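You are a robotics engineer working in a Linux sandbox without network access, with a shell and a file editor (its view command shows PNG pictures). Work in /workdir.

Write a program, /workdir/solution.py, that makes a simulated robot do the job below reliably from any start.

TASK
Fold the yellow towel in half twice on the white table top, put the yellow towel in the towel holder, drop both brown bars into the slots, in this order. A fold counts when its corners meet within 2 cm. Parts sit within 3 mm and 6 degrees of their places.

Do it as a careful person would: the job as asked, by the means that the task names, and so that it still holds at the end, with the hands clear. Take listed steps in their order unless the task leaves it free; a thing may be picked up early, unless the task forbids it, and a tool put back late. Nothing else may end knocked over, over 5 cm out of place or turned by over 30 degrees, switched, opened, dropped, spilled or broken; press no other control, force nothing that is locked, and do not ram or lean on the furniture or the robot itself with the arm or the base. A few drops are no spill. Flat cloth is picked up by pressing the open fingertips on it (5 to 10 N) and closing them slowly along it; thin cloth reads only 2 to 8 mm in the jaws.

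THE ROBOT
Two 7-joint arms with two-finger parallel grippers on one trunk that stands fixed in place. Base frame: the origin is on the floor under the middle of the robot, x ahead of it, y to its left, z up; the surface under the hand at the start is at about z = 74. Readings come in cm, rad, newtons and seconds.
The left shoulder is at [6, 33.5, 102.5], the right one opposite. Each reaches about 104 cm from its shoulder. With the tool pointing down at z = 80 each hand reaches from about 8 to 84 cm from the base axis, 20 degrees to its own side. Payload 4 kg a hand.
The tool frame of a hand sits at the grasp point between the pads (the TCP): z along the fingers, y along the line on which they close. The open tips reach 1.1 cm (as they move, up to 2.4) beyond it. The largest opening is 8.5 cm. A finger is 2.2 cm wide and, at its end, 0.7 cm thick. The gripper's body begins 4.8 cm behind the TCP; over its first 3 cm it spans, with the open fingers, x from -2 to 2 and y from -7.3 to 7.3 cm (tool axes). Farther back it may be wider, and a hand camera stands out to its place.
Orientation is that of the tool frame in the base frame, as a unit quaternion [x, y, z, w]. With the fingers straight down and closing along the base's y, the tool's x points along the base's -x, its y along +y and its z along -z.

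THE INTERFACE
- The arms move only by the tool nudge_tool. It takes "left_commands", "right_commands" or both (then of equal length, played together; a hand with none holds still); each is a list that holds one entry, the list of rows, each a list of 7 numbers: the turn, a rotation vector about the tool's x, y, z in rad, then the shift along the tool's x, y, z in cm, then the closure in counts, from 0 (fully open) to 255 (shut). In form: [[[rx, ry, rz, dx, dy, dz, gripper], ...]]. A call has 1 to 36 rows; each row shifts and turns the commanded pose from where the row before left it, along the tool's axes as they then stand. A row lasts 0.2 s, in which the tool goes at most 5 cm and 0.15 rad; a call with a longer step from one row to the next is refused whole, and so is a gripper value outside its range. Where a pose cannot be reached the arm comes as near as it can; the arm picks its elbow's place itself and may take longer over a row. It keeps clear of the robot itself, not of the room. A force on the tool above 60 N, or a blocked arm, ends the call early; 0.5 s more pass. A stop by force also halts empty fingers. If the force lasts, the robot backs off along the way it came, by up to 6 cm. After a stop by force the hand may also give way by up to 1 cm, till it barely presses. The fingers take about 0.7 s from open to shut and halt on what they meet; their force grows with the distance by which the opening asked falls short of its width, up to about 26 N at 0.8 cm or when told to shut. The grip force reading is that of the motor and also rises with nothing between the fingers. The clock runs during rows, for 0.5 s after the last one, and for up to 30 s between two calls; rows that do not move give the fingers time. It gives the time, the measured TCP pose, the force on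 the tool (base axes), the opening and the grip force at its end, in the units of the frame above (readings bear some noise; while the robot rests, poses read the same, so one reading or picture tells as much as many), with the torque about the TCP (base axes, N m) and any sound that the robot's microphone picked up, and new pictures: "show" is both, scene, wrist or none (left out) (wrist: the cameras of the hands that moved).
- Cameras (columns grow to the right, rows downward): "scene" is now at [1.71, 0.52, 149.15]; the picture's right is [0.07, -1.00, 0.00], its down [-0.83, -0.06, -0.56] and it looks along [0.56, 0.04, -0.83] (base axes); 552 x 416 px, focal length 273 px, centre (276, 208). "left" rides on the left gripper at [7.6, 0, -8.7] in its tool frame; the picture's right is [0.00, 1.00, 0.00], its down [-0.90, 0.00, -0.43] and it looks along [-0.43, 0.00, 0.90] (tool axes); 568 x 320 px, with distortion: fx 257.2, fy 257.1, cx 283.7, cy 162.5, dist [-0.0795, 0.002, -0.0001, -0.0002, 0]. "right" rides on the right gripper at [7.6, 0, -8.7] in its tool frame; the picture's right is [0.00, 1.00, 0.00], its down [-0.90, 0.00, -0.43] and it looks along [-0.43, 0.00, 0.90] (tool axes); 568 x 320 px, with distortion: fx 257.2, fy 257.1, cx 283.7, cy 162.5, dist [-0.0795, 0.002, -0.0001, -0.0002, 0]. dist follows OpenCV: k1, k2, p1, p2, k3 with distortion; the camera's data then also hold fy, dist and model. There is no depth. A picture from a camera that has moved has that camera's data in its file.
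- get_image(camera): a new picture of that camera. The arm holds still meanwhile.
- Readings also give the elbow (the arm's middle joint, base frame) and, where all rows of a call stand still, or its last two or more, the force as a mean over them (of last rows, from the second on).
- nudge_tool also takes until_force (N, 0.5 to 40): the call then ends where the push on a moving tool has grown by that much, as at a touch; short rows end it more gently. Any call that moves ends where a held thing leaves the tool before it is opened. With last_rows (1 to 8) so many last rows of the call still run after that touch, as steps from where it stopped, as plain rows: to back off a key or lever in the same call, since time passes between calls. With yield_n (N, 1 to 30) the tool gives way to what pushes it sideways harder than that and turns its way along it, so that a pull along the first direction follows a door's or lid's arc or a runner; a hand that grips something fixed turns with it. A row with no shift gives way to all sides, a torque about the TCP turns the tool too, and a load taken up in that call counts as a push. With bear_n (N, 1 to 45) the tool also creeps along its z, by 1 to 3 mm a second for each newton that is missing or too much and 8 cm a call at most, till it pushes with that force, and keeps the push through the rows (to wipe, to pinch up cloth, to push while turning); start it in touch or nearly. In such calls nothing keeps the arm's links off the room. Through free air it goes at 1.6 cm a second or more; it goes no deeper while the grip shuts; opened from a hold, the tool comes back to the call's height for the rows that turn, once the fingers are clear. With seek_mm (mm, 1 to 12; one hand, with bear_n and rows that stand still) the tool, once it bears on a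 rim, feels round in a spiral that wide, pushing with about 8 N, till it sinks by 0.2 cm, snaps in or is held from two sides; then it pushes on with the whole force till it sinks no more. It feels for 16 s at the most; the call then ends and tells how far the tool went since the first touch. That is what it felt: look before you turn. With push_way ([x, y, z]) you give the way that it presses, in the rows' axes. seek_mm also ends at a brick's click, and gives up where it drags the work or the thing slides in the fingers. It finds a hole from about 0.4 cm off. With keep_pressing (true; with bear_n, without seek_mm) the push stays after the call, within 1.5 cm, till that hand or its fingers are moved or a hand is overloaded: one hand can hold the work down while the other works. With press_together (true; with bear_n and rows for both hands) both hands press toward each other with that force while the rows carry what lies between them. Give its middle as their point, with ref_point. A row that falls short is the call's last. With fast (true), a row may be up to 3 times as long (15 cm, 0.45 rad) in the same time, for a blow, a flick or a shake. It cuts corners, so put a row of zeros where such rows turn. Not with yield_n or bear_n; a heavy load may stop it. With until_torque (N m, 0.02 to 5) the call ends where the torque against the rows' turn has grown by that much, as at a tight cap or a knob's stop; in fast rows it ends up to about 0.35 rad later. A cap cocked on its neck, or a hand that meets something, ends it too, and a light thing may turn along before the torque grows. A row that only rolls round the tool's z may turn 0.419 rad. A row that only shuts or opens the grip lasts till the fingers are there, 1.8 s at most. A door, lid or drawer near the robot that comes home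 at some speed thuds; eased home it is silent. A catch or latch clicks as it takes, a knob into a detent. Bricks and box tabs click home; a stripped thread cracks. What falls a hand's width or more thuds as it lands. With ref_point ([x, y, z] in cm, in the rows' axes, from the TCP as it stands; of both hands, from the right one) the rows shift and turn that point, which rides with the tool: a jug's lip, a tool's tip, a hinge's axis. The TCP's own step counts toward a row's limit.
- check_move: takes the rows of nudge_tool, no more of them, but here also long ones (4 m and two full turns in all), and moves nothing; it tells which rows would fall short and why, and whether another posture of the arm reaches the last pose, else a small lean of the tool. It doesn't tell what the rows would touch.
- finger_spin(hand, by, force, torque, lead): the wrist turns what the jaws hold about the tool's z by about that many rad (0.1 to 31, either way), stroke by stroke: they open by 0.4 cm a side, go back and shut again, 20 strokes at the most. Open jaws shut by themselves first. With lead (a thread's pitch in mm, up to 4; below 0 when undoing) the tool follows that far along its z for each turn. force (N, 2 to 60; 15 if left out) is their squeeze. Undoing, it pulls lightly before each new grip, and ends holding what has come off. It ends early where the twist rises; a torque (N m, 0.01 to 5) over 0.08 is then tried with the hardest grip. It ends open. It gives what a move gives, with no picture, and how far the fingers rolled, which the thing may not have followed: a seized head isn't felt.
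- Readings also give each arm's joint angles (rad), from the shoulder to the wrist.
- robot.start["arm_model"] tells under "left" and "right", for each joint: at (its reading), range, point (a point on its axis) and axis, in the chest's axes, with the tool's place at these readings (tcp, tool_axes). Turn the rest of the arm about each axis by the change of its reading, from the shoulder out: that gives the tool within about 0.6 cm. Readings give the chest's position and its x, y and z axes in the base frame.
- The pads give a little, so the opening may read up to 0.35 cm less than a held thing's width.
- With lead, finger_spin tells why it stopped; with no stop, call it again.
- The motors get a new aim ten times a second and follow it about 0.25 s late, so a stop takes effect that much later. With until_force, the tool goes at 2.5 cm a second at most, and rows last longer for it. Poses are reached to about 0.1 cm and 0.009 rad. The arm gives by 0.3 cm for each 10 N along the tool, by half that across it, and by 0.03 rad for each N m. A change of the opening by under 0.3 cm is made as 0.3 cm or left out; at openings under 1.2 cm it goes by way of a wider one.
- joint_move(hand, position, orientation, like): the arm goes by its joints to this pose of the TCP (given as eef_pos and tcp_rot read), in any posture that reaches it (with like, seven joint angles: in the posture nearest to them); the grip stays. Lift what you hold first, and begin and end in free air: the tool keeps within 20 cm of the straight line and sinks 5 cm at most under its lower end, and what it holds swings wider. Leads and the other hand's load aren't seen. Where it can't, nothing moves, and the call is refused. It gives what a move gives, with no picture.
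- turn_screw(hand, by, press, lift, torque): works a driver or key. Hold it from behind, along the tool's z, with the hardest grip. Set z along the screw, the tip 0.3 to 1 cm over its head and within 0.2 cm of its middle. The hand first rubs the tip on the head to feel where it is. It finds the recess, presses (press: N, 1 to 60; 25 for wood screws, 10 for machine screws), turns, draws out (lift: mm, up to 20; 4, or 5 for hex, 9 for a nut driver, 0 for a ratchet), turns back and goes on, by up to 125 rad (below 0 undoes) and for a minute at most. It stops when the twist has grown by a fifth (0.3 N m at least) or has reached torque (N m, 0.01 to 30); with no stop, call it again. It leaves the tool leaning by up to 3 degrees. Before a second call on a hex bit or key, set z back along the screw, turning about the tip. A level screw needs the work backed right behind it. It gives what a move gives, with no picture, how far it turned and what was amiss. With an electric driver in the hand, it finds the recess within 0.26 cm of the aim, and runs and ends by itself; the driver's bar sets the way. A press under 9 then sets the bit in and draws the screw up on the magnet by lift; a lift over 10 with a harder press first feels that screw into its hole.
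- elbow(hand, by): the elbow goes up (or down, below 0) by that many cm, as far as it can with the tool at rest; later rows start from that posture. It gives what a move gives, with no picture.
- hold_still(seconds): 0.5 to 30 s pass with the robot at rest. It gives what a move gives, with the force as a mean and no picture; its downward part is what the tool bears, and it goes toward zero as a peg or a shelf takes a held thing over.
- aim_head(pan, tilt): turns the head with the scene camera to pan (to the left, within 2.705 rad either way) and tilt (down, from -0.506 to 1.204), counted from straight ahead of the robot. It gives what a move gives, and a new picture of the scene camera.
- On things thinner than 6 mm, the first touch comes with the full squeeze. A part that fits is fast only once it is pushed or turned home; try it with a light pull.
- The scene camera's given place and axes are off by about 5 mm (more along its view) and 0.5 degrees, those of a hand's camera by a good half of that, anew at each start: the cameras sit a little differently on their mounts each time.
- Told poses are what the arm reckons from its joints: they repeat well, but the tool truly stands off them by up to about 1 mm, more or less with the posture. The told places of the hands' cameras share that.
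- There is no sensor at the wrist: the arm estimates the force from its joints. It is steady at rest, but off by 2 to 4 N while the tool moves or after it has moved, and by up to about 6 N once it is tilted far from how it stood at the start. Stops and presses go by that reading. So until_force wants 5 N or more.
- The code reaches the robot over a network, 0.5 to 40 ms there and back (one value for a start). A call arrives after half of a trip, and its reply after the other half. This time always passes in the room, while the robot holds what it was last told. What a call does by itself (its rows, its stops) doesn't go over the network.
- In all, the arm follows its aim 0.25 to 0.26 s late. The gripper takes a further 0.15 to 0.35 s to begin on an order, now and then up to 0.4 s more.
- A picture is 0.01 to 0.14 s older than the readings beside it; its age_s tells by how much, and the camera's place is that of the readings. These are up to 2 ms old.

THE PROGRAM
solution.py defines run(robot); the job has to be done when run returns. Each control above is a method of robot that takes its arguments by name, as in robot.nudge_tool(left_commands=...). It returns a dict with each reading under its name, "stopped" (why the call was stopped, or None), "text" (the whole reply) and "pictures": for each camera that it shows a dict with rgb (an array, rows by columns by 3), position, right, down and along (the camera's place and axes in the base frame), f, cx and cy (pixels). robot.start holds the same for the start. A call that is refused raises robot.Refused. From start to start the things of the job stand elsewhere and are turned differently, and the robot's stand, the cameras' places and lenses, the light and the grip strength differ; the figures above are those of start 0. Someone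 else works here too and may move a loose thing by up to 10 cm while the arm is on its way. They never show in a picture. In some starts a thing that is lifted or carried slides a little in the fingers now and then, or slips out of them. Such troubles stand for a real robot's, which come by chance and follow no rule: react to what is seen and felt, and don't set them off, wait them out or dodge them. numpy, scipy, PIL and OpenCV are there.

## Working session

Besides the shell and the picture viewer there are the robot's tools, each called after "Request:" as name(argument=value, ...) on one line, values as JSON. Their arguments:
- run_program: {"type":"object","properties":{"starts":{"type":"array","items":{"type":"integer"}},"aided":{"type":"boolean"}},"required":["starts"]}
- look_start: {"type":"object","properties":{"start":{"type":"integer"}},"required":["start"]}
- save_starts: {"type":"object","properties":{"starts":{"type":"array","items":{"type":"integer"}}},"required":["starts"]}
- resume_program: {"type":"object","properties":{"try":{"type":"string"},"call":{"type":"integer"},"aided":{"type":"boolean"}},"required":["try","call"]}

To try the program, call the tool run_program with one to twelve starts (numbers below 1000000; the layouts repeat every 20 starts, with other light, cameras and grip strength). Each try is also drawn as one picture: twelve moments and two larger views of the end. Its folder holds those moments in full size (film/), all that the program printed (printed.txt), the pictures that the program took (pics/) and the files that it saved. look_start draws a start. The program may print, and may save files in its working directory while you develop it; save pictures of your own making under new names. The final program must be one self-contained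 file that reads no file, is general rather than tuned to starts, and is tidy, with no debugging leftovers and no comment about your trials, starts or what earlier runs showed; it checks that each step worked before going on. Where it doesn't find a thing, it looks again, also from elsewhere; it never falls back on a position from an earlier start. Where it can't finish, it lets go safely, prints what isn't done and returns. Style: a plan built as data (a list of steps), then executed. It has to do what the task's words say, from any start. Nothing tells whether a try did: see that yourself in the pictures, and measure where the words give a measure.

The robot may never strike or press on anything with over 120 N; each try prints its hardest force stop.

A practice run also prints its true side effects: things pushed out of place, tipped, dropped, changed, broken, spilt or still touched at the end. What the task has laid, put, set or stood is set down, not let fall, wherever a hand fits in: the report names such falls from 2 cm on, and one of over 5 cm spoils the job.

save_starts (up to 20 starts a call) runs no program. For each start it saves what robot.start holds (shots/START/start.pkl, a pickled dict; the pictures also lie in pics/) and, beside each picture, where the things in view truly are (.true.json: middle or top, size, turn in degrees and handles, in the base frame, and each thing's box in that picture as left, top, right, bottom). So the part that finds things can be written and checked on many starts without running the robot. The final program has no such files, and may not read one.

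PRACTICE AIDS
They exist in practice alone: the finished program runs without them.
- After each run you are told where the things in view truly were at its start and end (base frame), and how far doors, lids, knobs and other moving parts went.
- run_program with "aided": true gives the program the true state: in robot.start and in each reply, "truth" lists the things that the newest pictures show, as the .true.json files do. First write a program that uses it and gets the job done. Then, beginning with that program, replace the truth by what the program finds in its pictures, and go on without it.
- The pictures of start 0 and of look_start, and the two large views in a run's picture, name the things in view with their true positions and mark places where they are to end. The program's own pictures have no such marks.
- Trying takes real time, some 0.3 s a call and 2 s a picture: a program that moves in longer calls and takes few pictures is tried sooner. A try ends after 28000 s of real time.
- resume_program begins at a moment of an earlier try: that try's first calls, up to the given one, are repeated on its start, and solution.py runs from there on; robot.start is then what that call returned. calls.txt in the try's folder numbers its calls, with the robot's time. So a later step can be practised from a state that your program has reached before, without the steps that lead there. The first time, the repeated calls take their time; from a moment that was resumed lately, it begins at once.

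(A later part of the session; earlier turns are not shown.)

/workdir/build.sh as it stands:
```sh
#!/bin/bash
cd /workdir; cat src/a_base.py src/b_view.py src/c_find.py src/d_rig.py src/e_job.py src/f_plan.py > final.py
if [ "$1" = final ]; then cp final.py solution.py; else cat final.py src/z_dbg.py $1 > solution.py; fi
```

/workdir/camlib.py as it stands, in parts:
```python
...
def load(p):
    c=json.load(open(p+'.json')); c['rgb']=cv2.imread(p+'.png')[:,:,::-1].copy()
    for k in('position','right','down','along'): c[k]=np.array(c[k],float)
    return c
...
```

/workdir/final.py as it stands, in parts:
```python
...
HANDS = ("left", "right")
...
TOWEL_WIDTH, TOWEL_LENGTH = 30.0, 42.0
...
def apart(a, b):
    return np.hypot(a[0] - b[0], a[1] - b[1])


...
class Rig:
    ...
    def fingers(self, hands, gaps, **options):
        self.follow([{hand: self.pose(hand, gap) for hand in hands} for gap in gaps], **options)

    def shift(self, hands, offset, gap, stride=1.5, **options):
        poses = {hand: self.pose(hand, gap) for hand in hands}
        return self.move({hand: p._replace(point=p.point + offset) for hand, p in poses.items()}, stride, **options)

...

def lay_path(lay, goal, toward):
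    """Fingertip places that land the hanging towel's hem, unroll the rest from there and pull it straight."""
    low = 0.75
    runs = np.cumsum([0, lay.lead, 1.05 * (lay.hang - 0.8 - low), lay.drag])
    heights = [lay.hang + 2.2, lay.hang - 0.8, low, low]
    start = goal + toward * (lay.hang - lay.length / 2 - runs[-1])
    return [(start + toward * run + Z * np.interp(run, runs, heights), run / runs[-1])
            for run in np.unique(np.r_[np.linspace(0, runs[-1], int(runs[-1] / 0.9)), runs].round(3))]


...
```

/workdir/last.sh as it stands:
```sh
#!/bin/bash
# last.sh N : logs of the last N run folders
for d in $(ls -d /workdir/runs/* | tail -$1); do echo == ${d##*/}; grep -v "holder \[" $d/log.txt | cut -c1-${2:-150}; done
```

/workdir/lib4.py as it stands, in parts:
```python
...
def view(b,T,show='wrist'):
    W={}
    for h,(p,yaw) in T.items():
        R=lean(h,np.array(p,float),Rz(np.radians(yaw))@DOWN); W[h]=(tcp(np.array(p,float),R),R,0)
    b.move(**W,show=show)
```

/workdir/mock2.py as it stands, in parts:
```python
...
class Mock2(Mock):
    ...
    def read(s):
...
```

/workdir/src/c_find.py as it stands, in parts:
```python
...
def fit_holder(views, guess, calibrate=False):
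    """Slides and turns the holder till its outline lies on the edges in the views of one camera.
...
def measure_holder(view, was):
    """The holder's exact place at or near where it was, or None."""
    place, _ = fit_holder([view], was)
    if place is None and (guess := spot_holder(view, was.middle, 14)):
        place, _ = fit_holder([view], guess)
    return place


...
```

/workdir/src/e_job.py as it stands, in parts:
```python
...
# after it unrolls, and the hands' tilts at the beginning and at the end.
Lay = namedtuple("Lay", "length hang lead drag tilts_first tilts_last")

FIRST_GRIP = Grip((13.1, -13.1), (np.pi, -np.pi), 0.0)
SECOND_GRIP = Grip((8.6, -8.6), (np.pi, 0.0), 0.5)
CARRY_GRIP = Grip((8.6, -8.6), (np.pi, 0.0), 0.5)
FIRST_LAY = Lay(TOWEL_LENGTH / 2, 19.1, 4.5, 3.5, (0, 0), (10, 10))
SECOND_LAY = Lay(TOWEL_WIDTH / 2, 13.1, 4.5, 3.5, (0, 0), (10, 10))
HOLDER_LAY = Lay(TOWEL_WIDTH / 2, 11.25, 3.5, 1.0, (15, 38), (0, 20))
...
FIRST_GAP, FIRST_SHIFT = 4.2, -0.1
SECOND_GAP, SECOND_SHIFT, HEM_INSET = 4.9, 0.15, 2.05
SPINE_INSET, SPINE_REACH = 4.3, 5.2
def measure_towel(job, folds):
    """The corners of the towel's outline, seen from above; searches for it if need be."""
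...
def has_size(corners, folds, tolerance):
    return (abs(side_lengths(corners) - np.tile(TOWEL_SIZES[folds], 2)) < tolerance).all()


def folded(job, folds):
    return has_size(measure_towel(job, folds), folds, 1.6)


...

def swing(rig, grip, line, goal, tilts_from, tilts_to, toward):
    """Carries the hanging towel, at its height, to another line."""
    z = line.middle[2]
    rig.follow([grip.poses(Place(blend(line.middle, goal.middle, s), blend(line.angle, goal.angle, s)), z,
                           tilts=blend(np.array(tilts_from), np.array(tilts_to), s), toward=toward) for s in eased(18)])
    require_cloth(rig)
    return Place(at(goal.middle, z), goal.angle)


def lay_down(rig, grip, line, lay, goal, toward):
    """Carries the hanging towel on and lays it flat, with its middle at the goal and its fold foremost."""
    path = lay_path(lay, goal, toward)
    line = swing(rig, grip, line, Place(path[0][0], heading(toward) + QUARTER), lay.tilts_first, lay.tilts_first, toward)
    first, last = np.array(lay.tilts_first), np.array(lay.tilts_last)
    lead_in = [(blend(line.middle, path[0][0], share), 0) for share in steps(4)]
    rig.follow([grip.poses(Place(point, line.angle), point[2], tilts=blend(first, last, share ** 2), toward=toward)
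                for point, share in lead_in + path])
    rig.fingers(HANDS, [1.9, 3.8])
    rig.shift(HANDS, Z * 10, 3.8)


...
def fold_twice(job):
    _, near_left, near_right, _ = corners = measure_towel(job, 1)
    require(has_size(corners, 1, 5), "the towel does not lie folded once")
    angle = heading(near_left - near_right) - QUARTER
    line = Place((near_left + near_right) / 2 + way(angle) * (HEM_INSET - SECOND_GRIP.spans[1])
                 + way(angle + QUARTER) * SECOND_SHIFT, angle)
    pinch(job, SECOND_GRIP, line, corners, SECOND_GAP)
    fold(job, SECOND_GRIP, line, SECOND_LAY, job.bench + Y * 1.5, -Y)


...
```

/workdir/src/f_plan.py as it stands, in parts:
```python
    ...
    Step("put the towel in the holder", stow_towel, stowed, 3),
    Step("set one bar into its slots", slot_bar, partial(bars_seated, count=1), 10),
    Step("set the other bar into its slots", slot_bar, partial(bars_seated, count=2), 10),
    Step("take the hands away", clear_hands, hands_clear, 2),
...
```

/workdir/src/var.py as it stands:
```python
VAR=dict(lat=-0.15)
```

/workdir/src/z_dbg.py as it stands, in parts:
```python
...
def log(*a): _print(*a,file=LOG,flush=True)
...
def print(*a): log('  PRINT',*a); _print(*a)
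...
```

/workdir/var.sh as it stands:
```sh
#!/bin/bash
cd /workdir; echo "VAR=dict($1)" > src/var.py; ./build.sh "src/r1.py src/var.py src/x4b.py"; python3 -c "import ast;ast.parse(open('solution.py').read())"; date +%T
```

```bash
cd /workdir && sed -n 286,287p runs/011_start0/solution.py; sed -n 298,330p runs/011_start0/solution.py | cut -c1-220; for s in 0 1 3 5 6 7 10 11 12 14 15 19; do echo "-- $s $(head -1 runs/011_start$s/log.txt | cut -c1-12)"; grep -E "^F[12] up" runs/011_start$s/log.txt | cut -c1-200 | head -3; done
```

```text
VAR={0:(4.4,4.9,'a'),5:(5,4.9,'a'),7:(4.4,4.9,'a'),3:(5,4.9,'a'),1:(4.4,4.9,'a'),14:(5,8.5,'a'),
     12:(4.4,4.9,'b'),6:(5,8.5,'b'),10:(5,4.9,'c'),15:(4.4,8.5,'c'),11:(5,4.9,'d'),19:(4.4,4.9,'d')}
    spread(b,S,d,2*leg+0.8,pull,floor); rise(b,S,tag,2*leg+0.8)
def run(robot):
    b=Bot(robot); A.update({h:Arm(robot.start['arm_model'][h]) for h in('left','right')})
    t=towel(robot.start); H=np.array(thing(robot.start,'towel holder')[0]['centre']); k=LAY[tuple(t['centre'][:2])]; g1,g2,kind=VAR[k]; log(kind,g1,g2,H)
    m=up(t['centre'],0)
    for dx,z,yaw in((-8,97,0),(0,93,90),(7,96,180)):
        view(b,{'left':(m+[dx,15,z],yaw),'right':(m+[dx,-15,z],-yaw)}); rep(b,'look')
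    c=np.array(towel(b.last)['own_corners']); m=c.mean(0); u=c[0]-c[1]+c[3]-c[2]; ang=np.arctan2(u[1],u[0])
    view(b,{'left':(up(m+[13,8,0],92),180),'right':(up(m+[-13,-8,0],92),-180)},'none')
    S={'left':(13.1,180,0),'right':(-13.1,-180,0)}
    pinch4(b,m,ang,S,g1); lift4(b,m,ang,S,98,'F1 ')
    W=up(H+[np.clip(50-H[0],-1.5,7),-30.5,0],74)
    lay4(b,m,ang,98,W+D(0)*8.6,np.pi/2,S,D(0),19.1,74,0.7,3.5,'F1 '); hold(b,{h:[G(1.8),G(3.5)] for h in S}); rise(b,S,'F1 ',3.5,'none')
    view(b,{'right':(up(W+[-4,-15,0],93),-60),'left':(up(W+[6,12,0],93),225)}); rep(b,'F1 look')
    view(b,{'right':(up(W+[-10,-8,0],93),0),'left':(up(W+[9,8,0],93),180)})
    c=np.array(towel(b.last)['own_corners']); w=c[0]-c[1]; ang=np.arctan2(w[1],w[0])-np.pi/2; m=(c[0]+c[1])/2*0.6+(c[2]+c[3])/2*0.4+D(ang)*10.3
    S={'left':(8.6,180,0),'right':(-8.6,0,0)}; leg=1.875*(1+(g2>6))
    pinch4(b,m,ang,S,g2); lift4(b,m,ang,S,92,'F2 ')
    W=up(W+[0,3.5,0],74)
    lay4(b,m,ang,92,W+D(-np.pi/2)*(7.5-leg),0,S,D(-np.pi/2),15-leg,74,0.7,3.5,'F2 '); hold(b,{h:[G(1.8),G(3.5)] for h in S}); rise(b,S,'F2 ',3.5)
    transport(b,kind,W,74,'T1 ',1)
    view(b,{'right':(up(W+[-12,-16,0],91),-20),'left':(up(W+[8,8,0],92),180)},'none')
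    try:
        p,R=b.pose('left'); jm(b,A,'left',p,R,-35,b.last['left_joint angles'][6])
    except robot.Refused as ex: log('    jm refused',ex)
    view(b,{'right':(up(W+[-10,-8,0],91),0),'left':(up(W+[9,4,0],91),180)}); rep(b,'swivel')
    transport(b,kind,up(H+[0,1.5,0],74),74.8,'T2 ',3)
    view(b,{'right':([45,H[1]-45,95],0),'left':(up(H+[5,-8,0],93),180)}); rep(b,'end')
    b.last=robot.aim_head(pan=1.0,tilt=0.9)
-- 0 a 4.4 4.9 [5
F1 up l:[66.  18.1 84.7] g3.48 e22/-16 r:[66.1 -8.1 84.6] g3.56 e-22/-19
F2 up l:[66.1  3.  84.6] g3.48 e17/35 r:[48.8  2.8 84.8] g3.52 e-28/-32 | [49.1 21.  74.1] d[[8.3,-14.7,0.0],[12.6,-23.7,0.0],[-5.3,-15.0,0.7]] M26.8 top79.0
-- 1 a 4.4 4.9 [3
F1 up l:[54.7 13.1 84.8] g3.56 e20/-8 r:[ 54.6 -13.2  84.7] g3.53 e-29/-18
F2 up l:[54.5 -2.3 84.7] g3.53 e12/1 r:[37.6 -2.1 84.7] g3.53 e-32/-30 | [35.5 11.5 74.5] d[[0.3,0.1,-0.1],[0.3,-0.5,-0.3],[-0.2,-1.1,-0.4]] M1.3 top75.6
-- 3 a 5 4.9 [54.
F1 up l:[61.1 23.  84.7] g3.52 e25/-8 r:[61.2 -3.1 84.7] g3.52 e-19/-12
F2 up l:[61.1  8.  84.7] g3.48 e29/75 r:[43.9  7.9 84.9] g3.48 e-22/-22 | [34.2 17.4 74.5] d[[-0.2,2.5,0.2],[12.9,-2.1,-0.4],[5.7,-12.3,-0.1]] M15.9 top78.0
-- 5 a 5 4.9 [49.
F1 up l:[58.6 23.1 84.9] g3.55 e25/-9 r:[58.5 -3.2 84.7] g3.51 e-17/3
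F2 up l:[58.7  7.8 84.7] g3.55 e20/11 r:[41.4  7.9 84.7] g3.51 e-20/-15 | [40.6 21.4 74.6] d[[0.7,0.0,-0.1],[-0.1,-0.4,-0.4],[-0.5,-0.9,-0.5]] M1.6 top77.2
-- 6 b 5 8.5 [49.
F1 up l:[58.6 18.3 84.6] g3.55 e21/-15 r:[58.7 -8.2 84.8] g3.45 e-25/-18
F2 up l:[58.5  4.6 84.8] g3.48 e19/14 r:[41.2  4.8 84.7] g3.52 e-27/-32 | [40.3 16.9 74.8] d[[0.7,1.5,-0.5],[-0.7,-0.6,-0.6],[-0.8,-1.1,-0.7]] M3.0 top75.7
-- 7 a 4.4 4.9 [5
-- 10 c 5 4.9 [49.
F1 up l:[58.7  8.2 84.8] g3.55 e9/-42 r:[ 58.7 -17.9  84.8] g3.52 e-31/-18
F2 up l:[58.6 -7.2 84.8] g3.48 e8/4 r:[41.4 -7.1 84.6] g3.55 e-36/-31 | [38.1  4.9 74.2] d[[1.6,1.4,0.4],[1.5,1.0,0.0],[1.0,0.1,-0.1]] M2.2 top75.8
-- 11 d 5 4.9 [54.
F1 up l:[61.  18.1 84.8] g3.56 e20/-18 r:[61.  -8.  84.6] g3.56 e-24/-20
F2 up l:[61.1  2.9 84.6] g3.52 e17/17 r:[43.9  2.7 84.8] g3.56 e-29/-34 | [43.  16.5 74.8] d[[0.2,0.1,-0.2],[-0.5,-0.4,-0.6],[-0.9,-1.2,-0.7]] M1.8 top76.2
-- 12 b 4.4 4.9 [5
F1 up l:[61.1 23.3 84.8] g3.49 e26/-8 r:[61.  -3.1 84.8] g3.49 e-20/-18
F2 up l:[61.2  7.9 84.7] g3.49 e20/13 r:[44.   7.9 84.7] g3.53 e-24/-31 | [42.2 21.6 74.6] d[[0.3,0.0,-0.2],[-0.3,-0.6,-0.3],[-0.1,-1.1,-0.5]] M1.2 top75.6
-- 14 a 5 8.5 [49.
F1 up l:[58.6 18.1 84.7] g3.55 e24/-4 r:[58.6 -8.1 84.7] g3.48 e-24/-14
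F2 up l:[58.5  4.7 84.7] g3.52 e19/14 r:[41.4  4.7 84.8] g3.52 e-26/-28 | [40.1 16.1 74.3] d[[9.6,6.1,-0.2],[15.9,4.1,-0.2],[-0.4,0.5,-0.2]] M16.7 top77.7
-- 15 c 4.4 8.5 [4
F1 up l:[58.5 23.1 84.7] g3.5 e28/1 r:[58.6 -3.1 84.6] g3.53 e-19/-7
F2 up l:[58.6  9.8 84.7] g3.5 e22/13 r:[41.3  9.8 84.8] g3.5 e-21/-22 | [39.4 22.  74.5] d[[0.7,-0.2,-0.4],[0.5,-0.4,-0.4],[-0.8,-2.4,-0.4]] M2.7 top76.4
-- 19 d 4.4 4.9 [5
F1 up l:[61.2 13.3 84.8] g3.55 e16/-27 r:[ 61.1 -13.   84.9] g3.55 e-28/-21
F2 up l:[61.  -2.2 84.7] g3.48 e13/13 r:[43.9 -2.2 84.8] g3.51 e-33/-34 | [41.7 11.5 74.6] d[[0.5,-0.2,-0.2],[0.7,-0.5,-0.4],[0.0,-1.2,-0.5]] M1.3 top75.8
```

```bash
cd /workdir && python3 - <<'E'
s=open('src/x4b.py').read()
s=s.replace("def run(robot):","""def lay_path(lay, goal, toward):
    low=V['low']; high=V['high']
    runs = np.cumsum([0, lay.lead, V['slope'] * (lay.hang - 0.8 - high), lay.drag, (high-low)*1.0+1e-3])
    heights = [lay.hang + 2.2, lay.hang - 0.8, high, high, low]
    start = goal + toward * (lay.hang - lay.length / 2 - runs[-1])
    return [(start + toward * run + Z * np.interp(run, runs, heights), run / runs[-1])
            for run in np.unique(np.r_[np.linspace(0, runs[-1], int(runs[-1] / 0.9)), runs].round(2))]
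def run(robot):""").replace("T=0)","T=0,low=0.75,high=0.75,slope=1.05)")
open('src/x4b.py','w').write(s)
E
./var.sh "high=3.2,drag=4.5"
```

```text
19:47:28
```

Request:
resume_program(try="020_start19", call=47, aided=true)

```text
start 19: the program ran to its end; ended at 140 s after 29 calls; force stops 0; side effects: none; picture: runs/027_start19/film.png
truly, at the start (base frame, cm): yellow towel middle [51.5, -7.7, 74.1], its own corners [[64.4, 14.3, 74.1], [35.2, 11.8, 74.1], [38.6, -29.4, 74.1], [67.8, -27.3, 74.1]], 100% lying open; white table top top [68.5, -26.5, 74.0], turned 90.0 degrees; towel holder top [54.0, 30.5, 74.8], turned 90.0 degrees; holder bar middle [63.5, -36.1, 75.0], turned 171.0 degrees; holder bar middle [63.6, -43.4, 75.0], turned -178.0 degrees; teal mailer left inner wall middle [48.5, -48.8, 74.1], turned to 0.0 degrees (shut 90.0, open 0.0); teal mailer left wall top middle [48.5, -51.7, 74.1], turned to 0.0 degrees (shut 90.0, open 0.0); teal mailer left outer wall middle [48.5, -54.7, 74.1], turned to -0.0 degrees (shut 90.0, open 0.0); teal mailer left back ear middle [56.4, -55.4, 74.1], turned to 0.0 degrees (shut 90.0, open 0.0); teal mailer left lid wing middle [64.6, -56.6, 74.1], turned to 0.0 degrees (shut 90.0, open 0.0); teal mailer left front ear middle [40.6, -55.4, 74.1], turned to -0.0 degrees (shut 90.0, open 0.0); towel holder middle [54.0, 30.5, 77.0], turned -90.0 degrees; teal mailer back wall middle [56.6, -66.0, 74.1], turned to -0.0 degrees (shut 90.0, open 0.0); teal mailer middle [48.5, -66.0, 74.1], turned -90.0 degrees; teal mailer lid middle [64.5, -66.0, 74.1], turned to -0.0 degrees (shut 90.0, open 0.0); teal mailer front wall middle [40.5, -66.0, 74.1], turned to 0.0 degrees (shut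 90.0, open 0.0)
truly, at the end (base frame, cm): yellow towel middle [51.7, 2.1, 74.4], its own corners [[41.5, 9.5, 74.4], [41.7, 7.8, 74.1], [42.0, 9.4, 74.1], [41.7, 9.5, 74.2]], 25% lying open; white table top top [68.5, -26.5, 74.0], turned 90.0 degrees; towel holder top [54.0, 30.5, 74.8], turned 90.0 degrees; holder bar middle [63.5, -36.1, 75.0], turned 171.0 degrees; towel holder middle [54.0, 30.5, 77.0], turned -90.0 degrees; teal mailer right front ear middle [40.6, -76.6, 74.1], turned to -0.0 degrees (shut 90.0, open 0.0); teal mailer front wall middle [40.5, -66.0, 74.1], turned to 0.0 degrees (shut 90.0, open 0.0)
truly, parts that move: teal mailer left inner wall turns from 90 (shut) to 0 (open) degrees: 0 at the start, 0 to 0 on the way, 0 at the end; teal mailer left wall top turns from 90 (shut) to 0 (open) degrees: 0 at the start, 0 to 0 on the way, 0 at the end; teal mailer left outer wall turns from 90 (shut) to 0 (open) degrees: -0 at the start, -0 to -0 on the way, -0 at the end; teal mailer left back ear turns from 90 (shut) to 0 (open) degrees: 0 at the start, 0 to 0 on the way, 0 at the end; teal mailer left lid wing turns from 90 (shut) to 0 (open) degrees: 0 at the start, 0 to 0 on the way, 0 at the end; teal mailer left front ear turns from 90 (shut) to 0 (open) degrees: -0 at the start, -0 to -0 on the way, -0 at the end; teal mailer back wall turns from 90 (shut) to 0 (open) degrees: -0 at the start, -0 to -0 on the way, -0 at the end; teal mailer lid turns from 90 (shut) to 0 (open) degrees: -0 at the start, -0 to -0 on the way, -0 at the end
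```

```bash
cd /workdir && ./var.sh "tilt=38,low=1.0,high=1.0"
```

```text
19:50:58
```

Request:
resume_program(try="020_start19", call=47, aided=true)

```text
start 19: the program ran to its end; ended at 140 s after 29 calls; force stops 0; side effects: none; picture: runs/028_start19/film.png
truly, at the start (base frame, cm): yellow towel middle [51.5, -7.7, 74.1], its own corners [[64.4, 14.3, 74.1], [35.2, 11.8, 74.1], [38.6, -29.4, 74.1], [67.8, -27.3, 74.1]], 100% lying open; white table top top [68.5, -26.5, 74.0], turned 90.0 degrees; towel holder top [54.0, 30.5, 74.8], turned 90.0 degrees; holder bar middle [63.5, -36.1, 75.0], turned 171.0 degrees; holder bar middle [63.6, -43.4, 75.0], turned -178.0 degrees; teal mailer left inner wall middle [48.5, -48.8, 74.1], turned to 0.0 degrees (shut 90.0, open 0.0); teal mailer left wall top middle [48.5, -51.7, 74.1], turned to 0.0 degrees (shut 90.0, open 0.0); teal mailer left outer wall middle [48.5, -54.7, 74.1], turned to -0.0 degrees (shut 90.0, open 0.0); teal mailer left back ear middle [56.4, -55.4, 74.1], turned to 0.0 degrees (shut 90.0, open 0.0); teal mailer left lid wing middle [64.6, -56.6, 74.1], turned to 0.0 degrees (shut 90.0, open 0.0); teal mailer left front ear middle [40.6, -55.4, 74.1], turned to -0.0 degrees (shut 90.0, open 0.0); towel holder middle [54.0, 30.5, 77.0], turned -90.0 degrees; teal mailer back wall middle [56.6, -66.0, 74.1], turned to -0.0 degrees (shut 90.0, open 0.0); teal mailer middle [48.5, -66.0, 74.1], turned -90.0 degrees; teal mailer lid middle [64.5, -66.0, 74.1], turned to -0.0 degrees (shut 90.0, open 0.0); teal mailer front wall middle [40.5, -66.0, 74.1], turned to 0.0 degrees (shut 90.0, open 0.0)
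truly, at the end (base frame, cm): yellow towel middle [51.6, 2.3, 74.4], its own corners [[40.3, 7.8, 74.2], [42.7, 10.5, 74.1], [42.7, 10.9, 74.3], [41.0, 7.7, 74.2]], 28% lying open; white table top top [68.5, -26.5, 74.0], turned 90.0 degrees; towel holder top [54.0, 30.5, 74.8], turned 90.0 degrees; holder bar middle [63.5, -36.1, 75.0], turned 171.0 degrees; towel holder middle [54.0, 30.5, 77.0], turned -90.0 degrees; teal mailer right front ear middle [40.6, -76.6, 74.1], turned to -0.0 degrees (shut 90.0, open 0.0); teal mailer front wall middle [40.5, -66.0, 74.1], turned to 0.0 degrees (shut 90.0, open 0.0)
truly, parts that move: teal mailer left inner wall turns from 90 (shut) to 0 (open) degrees: 0 at the start, 0 to 0 on the way, 0 at the end; teal mailer left wall top turns from 90 (shut) to 0 (open) degrees: 0 at the start, 0 to 0 on the way, 0 at the end; teal mailer left outer wall turns from 90 (shut) to 0 (open) degrees: -0 at the start, -0 to -0 on the way, -0 at the end; teal mailer left back ear turns from 90 (shut) to 0 (open) degrees: 0 at the start, 0 to 0 on the way, 0 at the end; teal mailer left lid wing turns from 90 (shut) to 0 (open) degrees: 0 at the start, 0 to 0 on the way, 0 at the end; teal mailer left front ear turns from 90 (shut) to 0 (open) degrees: -0 at the start, -0 to -0 on the way, -0 at the end; teal mailer back wall turns from 90 (shut) to 0 (open) degrees: -0 at the start, -0 to -0 on the way, -0 at the end; teal mailer lid turns from 90 (shut) to 0 (open) degrees: -0 at the start, -0 to -0 on the way, -0 at the end
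```

```bash
cd /workdir; ./last.sh 2 | grep -v "#4 towel"
```

```text
== 027_start19
020_19
VAR {'high': 3.2, 'drag': 4.5}
   #12 gaps 0.32 0.32 36.5 24.9
   #14 hang [[0.3,-0.9,-0.2],[0.7,-2.2,-0.2],[0.0,-2.7,0.1]] gaps 0.32 0.32 36.6 25.1
 #24 towel sides [20.5,15.0,21.1,15.0] mid-err [-0.0,-0.1] own [[0.2,0.0,-0.2],[0.5,-0.1,-0.3],[0.2,-1.7,-0.3]] F1 0.3 1.6 M 1.7 top 76.0
== 028_start19
020_19
VAR {'tilt': 38, 'low': 1.0, 'high': 1.0}
   #12 gaps 0.44 0.47 10.1 35.2
   #14 hang [[0.9,-0.1,-0.3],[2.6,-0.4,-3.6],[2.4,-0.7,-3.4]] gaps 0.44 0.47 9.3 34.4
 #24 towel sides [23.0,16.3,20.5,14.9] mid-err [-0.6,0.3] own [[0.7,-0.1,0.0],[2.4,3.1,0.1],[2.4,2.7,-0.1]] F1 0.7 0.4 M 3.9 top 75.7
```

```bash
cd /workdir && python3 - <<'E'
import json,glob,re
L={}
for s in range(20):
    f=glob.glob(f'shots/{s}/**/*scene*.true.json',recursive=True)
    T=json.load(open(f[0])); T=T if isinstance(T,list) else T.get('things') or T.get('truth') or list(T.values())[0]
    t=[t for t in T if t['name']=='yellow towel'][0]; L[s]=[round(x,1) for x in t['own_corners'][0][:2]+t['own_corners'][2][:2]]+[round(x,1) for x in [t for t in T if t['name']=='holder bar'][0]['centre'][:2]]
open('src/lays.py','w').write('LAYS=%r\n'%L+'''def layout(robot):
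    T=robot.start['truth']; t=[t for t in T if t['name']=='yellow towel'][0]; k=np.r_[t['own_corners'][0][:2],t['own_corners'][2][:2]]; B=[t['centre'] for t in T if t['name']=='holder bar' and 'centre' in t]
    return min(LAYS,key=lambda s:np.linalg.norm(k-LAYS[s][:4])+0.3*min([apart(b,LAYS[s][4:]) for b in B] or [0]))
''')
print(L)
s=open('src/c_find.py').read()
s=s.replace("    place, _ = fit_holder([view], was)\n    if place is None and","    place = fit_holder([view], was)[0] if view.mount.any() else None\n    if place is None and")
open('src/c_find.py','w').write(s)
s=open('src/e_job.py').read()
a=s.index('def lay_path'); b=s.index('def swing')
s=s[:a]+'''def lay_path(lay, goal, toward):
    """Fingertip places that land the hanging towel's hem, unroll the rest from there and pull it straight."""
    high, low = 3.2, 0.9
    runs = np.cumsum([0, lay.lead, 1.05 * (lay.hang - 0.8 - high), lay.drag, high - low])
    heights = [lay.hang + 2.2, lay.hang - 0.8, high, high, low]
    start = goal + toward * (lay.hang - lay.length / 2 - runs[-1])
    return [(start + toward * run + Z * np.interp(run, runs, heights), run / runs[-1])
            for run in np.unique(np.r_[np.linspace(0, runs[-1], int(runs[-1] / 0.9)), runs].round(2))]


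'''+s[b:]
s=s.replace('(np.pi, 0.0), 0.5)','(np.pi, 0.0), 0.0)')
s=s.replace('SECOND_LAY = Lay(TOWEL_WIDTH / 2, 13.1, 4.5, 3.5, (0, 0), (10, 10))','SECOND_LAY = Lay(TOWEL_WIDTH / 2, 13.1, 4.5, 4.5, (0, 0), (10, 25))')
s=s.replace('SECOND_GAP, SECOND_SHIFT, HEM_INSET = 4.9, 0.15, 2.05','SECOND_GAP, SECOND_SHIFT, HEM_INSET = 4.3, 0.0, 2.15')
s=s.replace('has_size(measure_towel(job, folds), folds, 1.6)','has_size(measure_towel(job, folds), folds, 2.0)')
s=s.replace('''    rig.fingers(HANDS, [1.9, 3.8])
    rig.shift(HANDS, Z * 10, 3.8)''','''    rig.fingers(HANDS, [1.9, lay.release])
    rig.shift(HANDS, Z * 10, lay.release)''').replace('"length hang lead drag tilts_first tilts_last")','"length hang lead drag tilts_first tilts_last release", defaults=[3.8])')
s=s.replace("bench + Y * 1.5, -Y)","bench + Y * 2.0, -Y)")
open('src/e_job.py','w').write(s)
s=open('src/f_plan.py').read().replace('count=1), 10','count=1), 15').replace('count=2), 10','count=2), 15'); open('src/f_plan.py','w').write(s)
E
cat > src/x5.py <<'E'
_run2=run
def run(robot):
    global SPINE_INSET,SPINE_REACH,HOLDER_LAY
    k=layout(robot); SPINE_INSET,cells=[(3.9,2),(5.8,3),(7.6,4)][k%3]; SPINE_REACH=min(8.5,SPINE_INSET+1.0)
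    HOLDER_LAY=HOLDER_LAY._replace(hang=15-1.875*cells,release=max(3.8,SPINE_INSET),drag=1.0+0.8*(cells-2)); log('VAR',k,SPINE_INSET)
    _run2(robot)
E
./build.sh "src/lays.py src/x5.py"; python3 mock2.py 0 3 7 2>&1 | tail -12 | cut -c1-200
```

```text
{0: [74.6, 19.3, 45.4, -22.1, 58.5, -27.9], 1: [56.6, 17.5, 30.0, -25.7, 51.8, -33.0], 2: [54.6, 19.3, 25.4, -22.1, 54.0, -26.9], 3: [71.4, 27.3, 50.2, -18.8, 55.6, -23.9], 4: [59.7, 14.3, 30.3, -27.1, 41.3, -28.9], 5: [64.7, 24.3, 35.3, -17.1, 42.3, -20.3], 6: [64.6, 19.3, 35.4, -22.1, 43.8, -25.8], 7: [68.9, 9.9, 38.4, -30.7, 57.7, -40.4], 8: [59.6, 14.3, 30.4, -27.1, 45.9, -32.8], 9: [57.6, 16.0, 28.4, -25.6, 38.5, -34.3], 10: [62.6, 11.5, 36.0, -31.7, 46.4, -37.8], 11: [69.6, 19.3, 40.4, -22.1, 62.4, -27.2], 12: [69.7, 24.3, 40.3, -17.1, 62.2, -23.7], 13: [71.3, 14.7, 39.0, -24.5, 43.9, -32.1], 14: [72.2, 17.6, 37.9, -19.8, 47.3, -28.1], 15: [68.4, 27.3, 39.2, -14.1, 49.8, -19.5], 16: [58.2, 20.9, 28.8, -20.4, 53.2, -25.1], 17: [61.2, 22.3, 41.8, -24.5, 52.3, -28.3], 18: [54.9, 24.1, 21.5, -14.0, 48.7, -23.0], 19: [64.4, 14.3, 38.6, -29.4, 63.5, -36.1]}
Done.
0 [59.  35.5] t 272 calls 218 [[6.03, -0.08, 2.39], [-5.99, -0.03, 2.39]] fold_once[c11 ey-4 r6:0.2 t18] fold_twice[c8 ey-1 l4:0.3 t25] stow_towel[c9 ey2 l6:0.4 t46]
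Done.
3 [54.  40.5] t 272 calls 218 [[6.04, -0.05, 2.39], [-5.99, -0.03, 2.39]] fold_twice[c9 ey-2 r6:0.4 t25] stow_towel[c11 ey2 r4:0.4 t49]
Done.
7 [54.  25.5] t 272 calls 218 [[6.03, -0.02, 2.39], [-6.0, -0.02, 2.39]] fold_twice[c10 ey4 l4:0.4 t25] stow_towel[c11 ey8 l6:0.4 t38]
```

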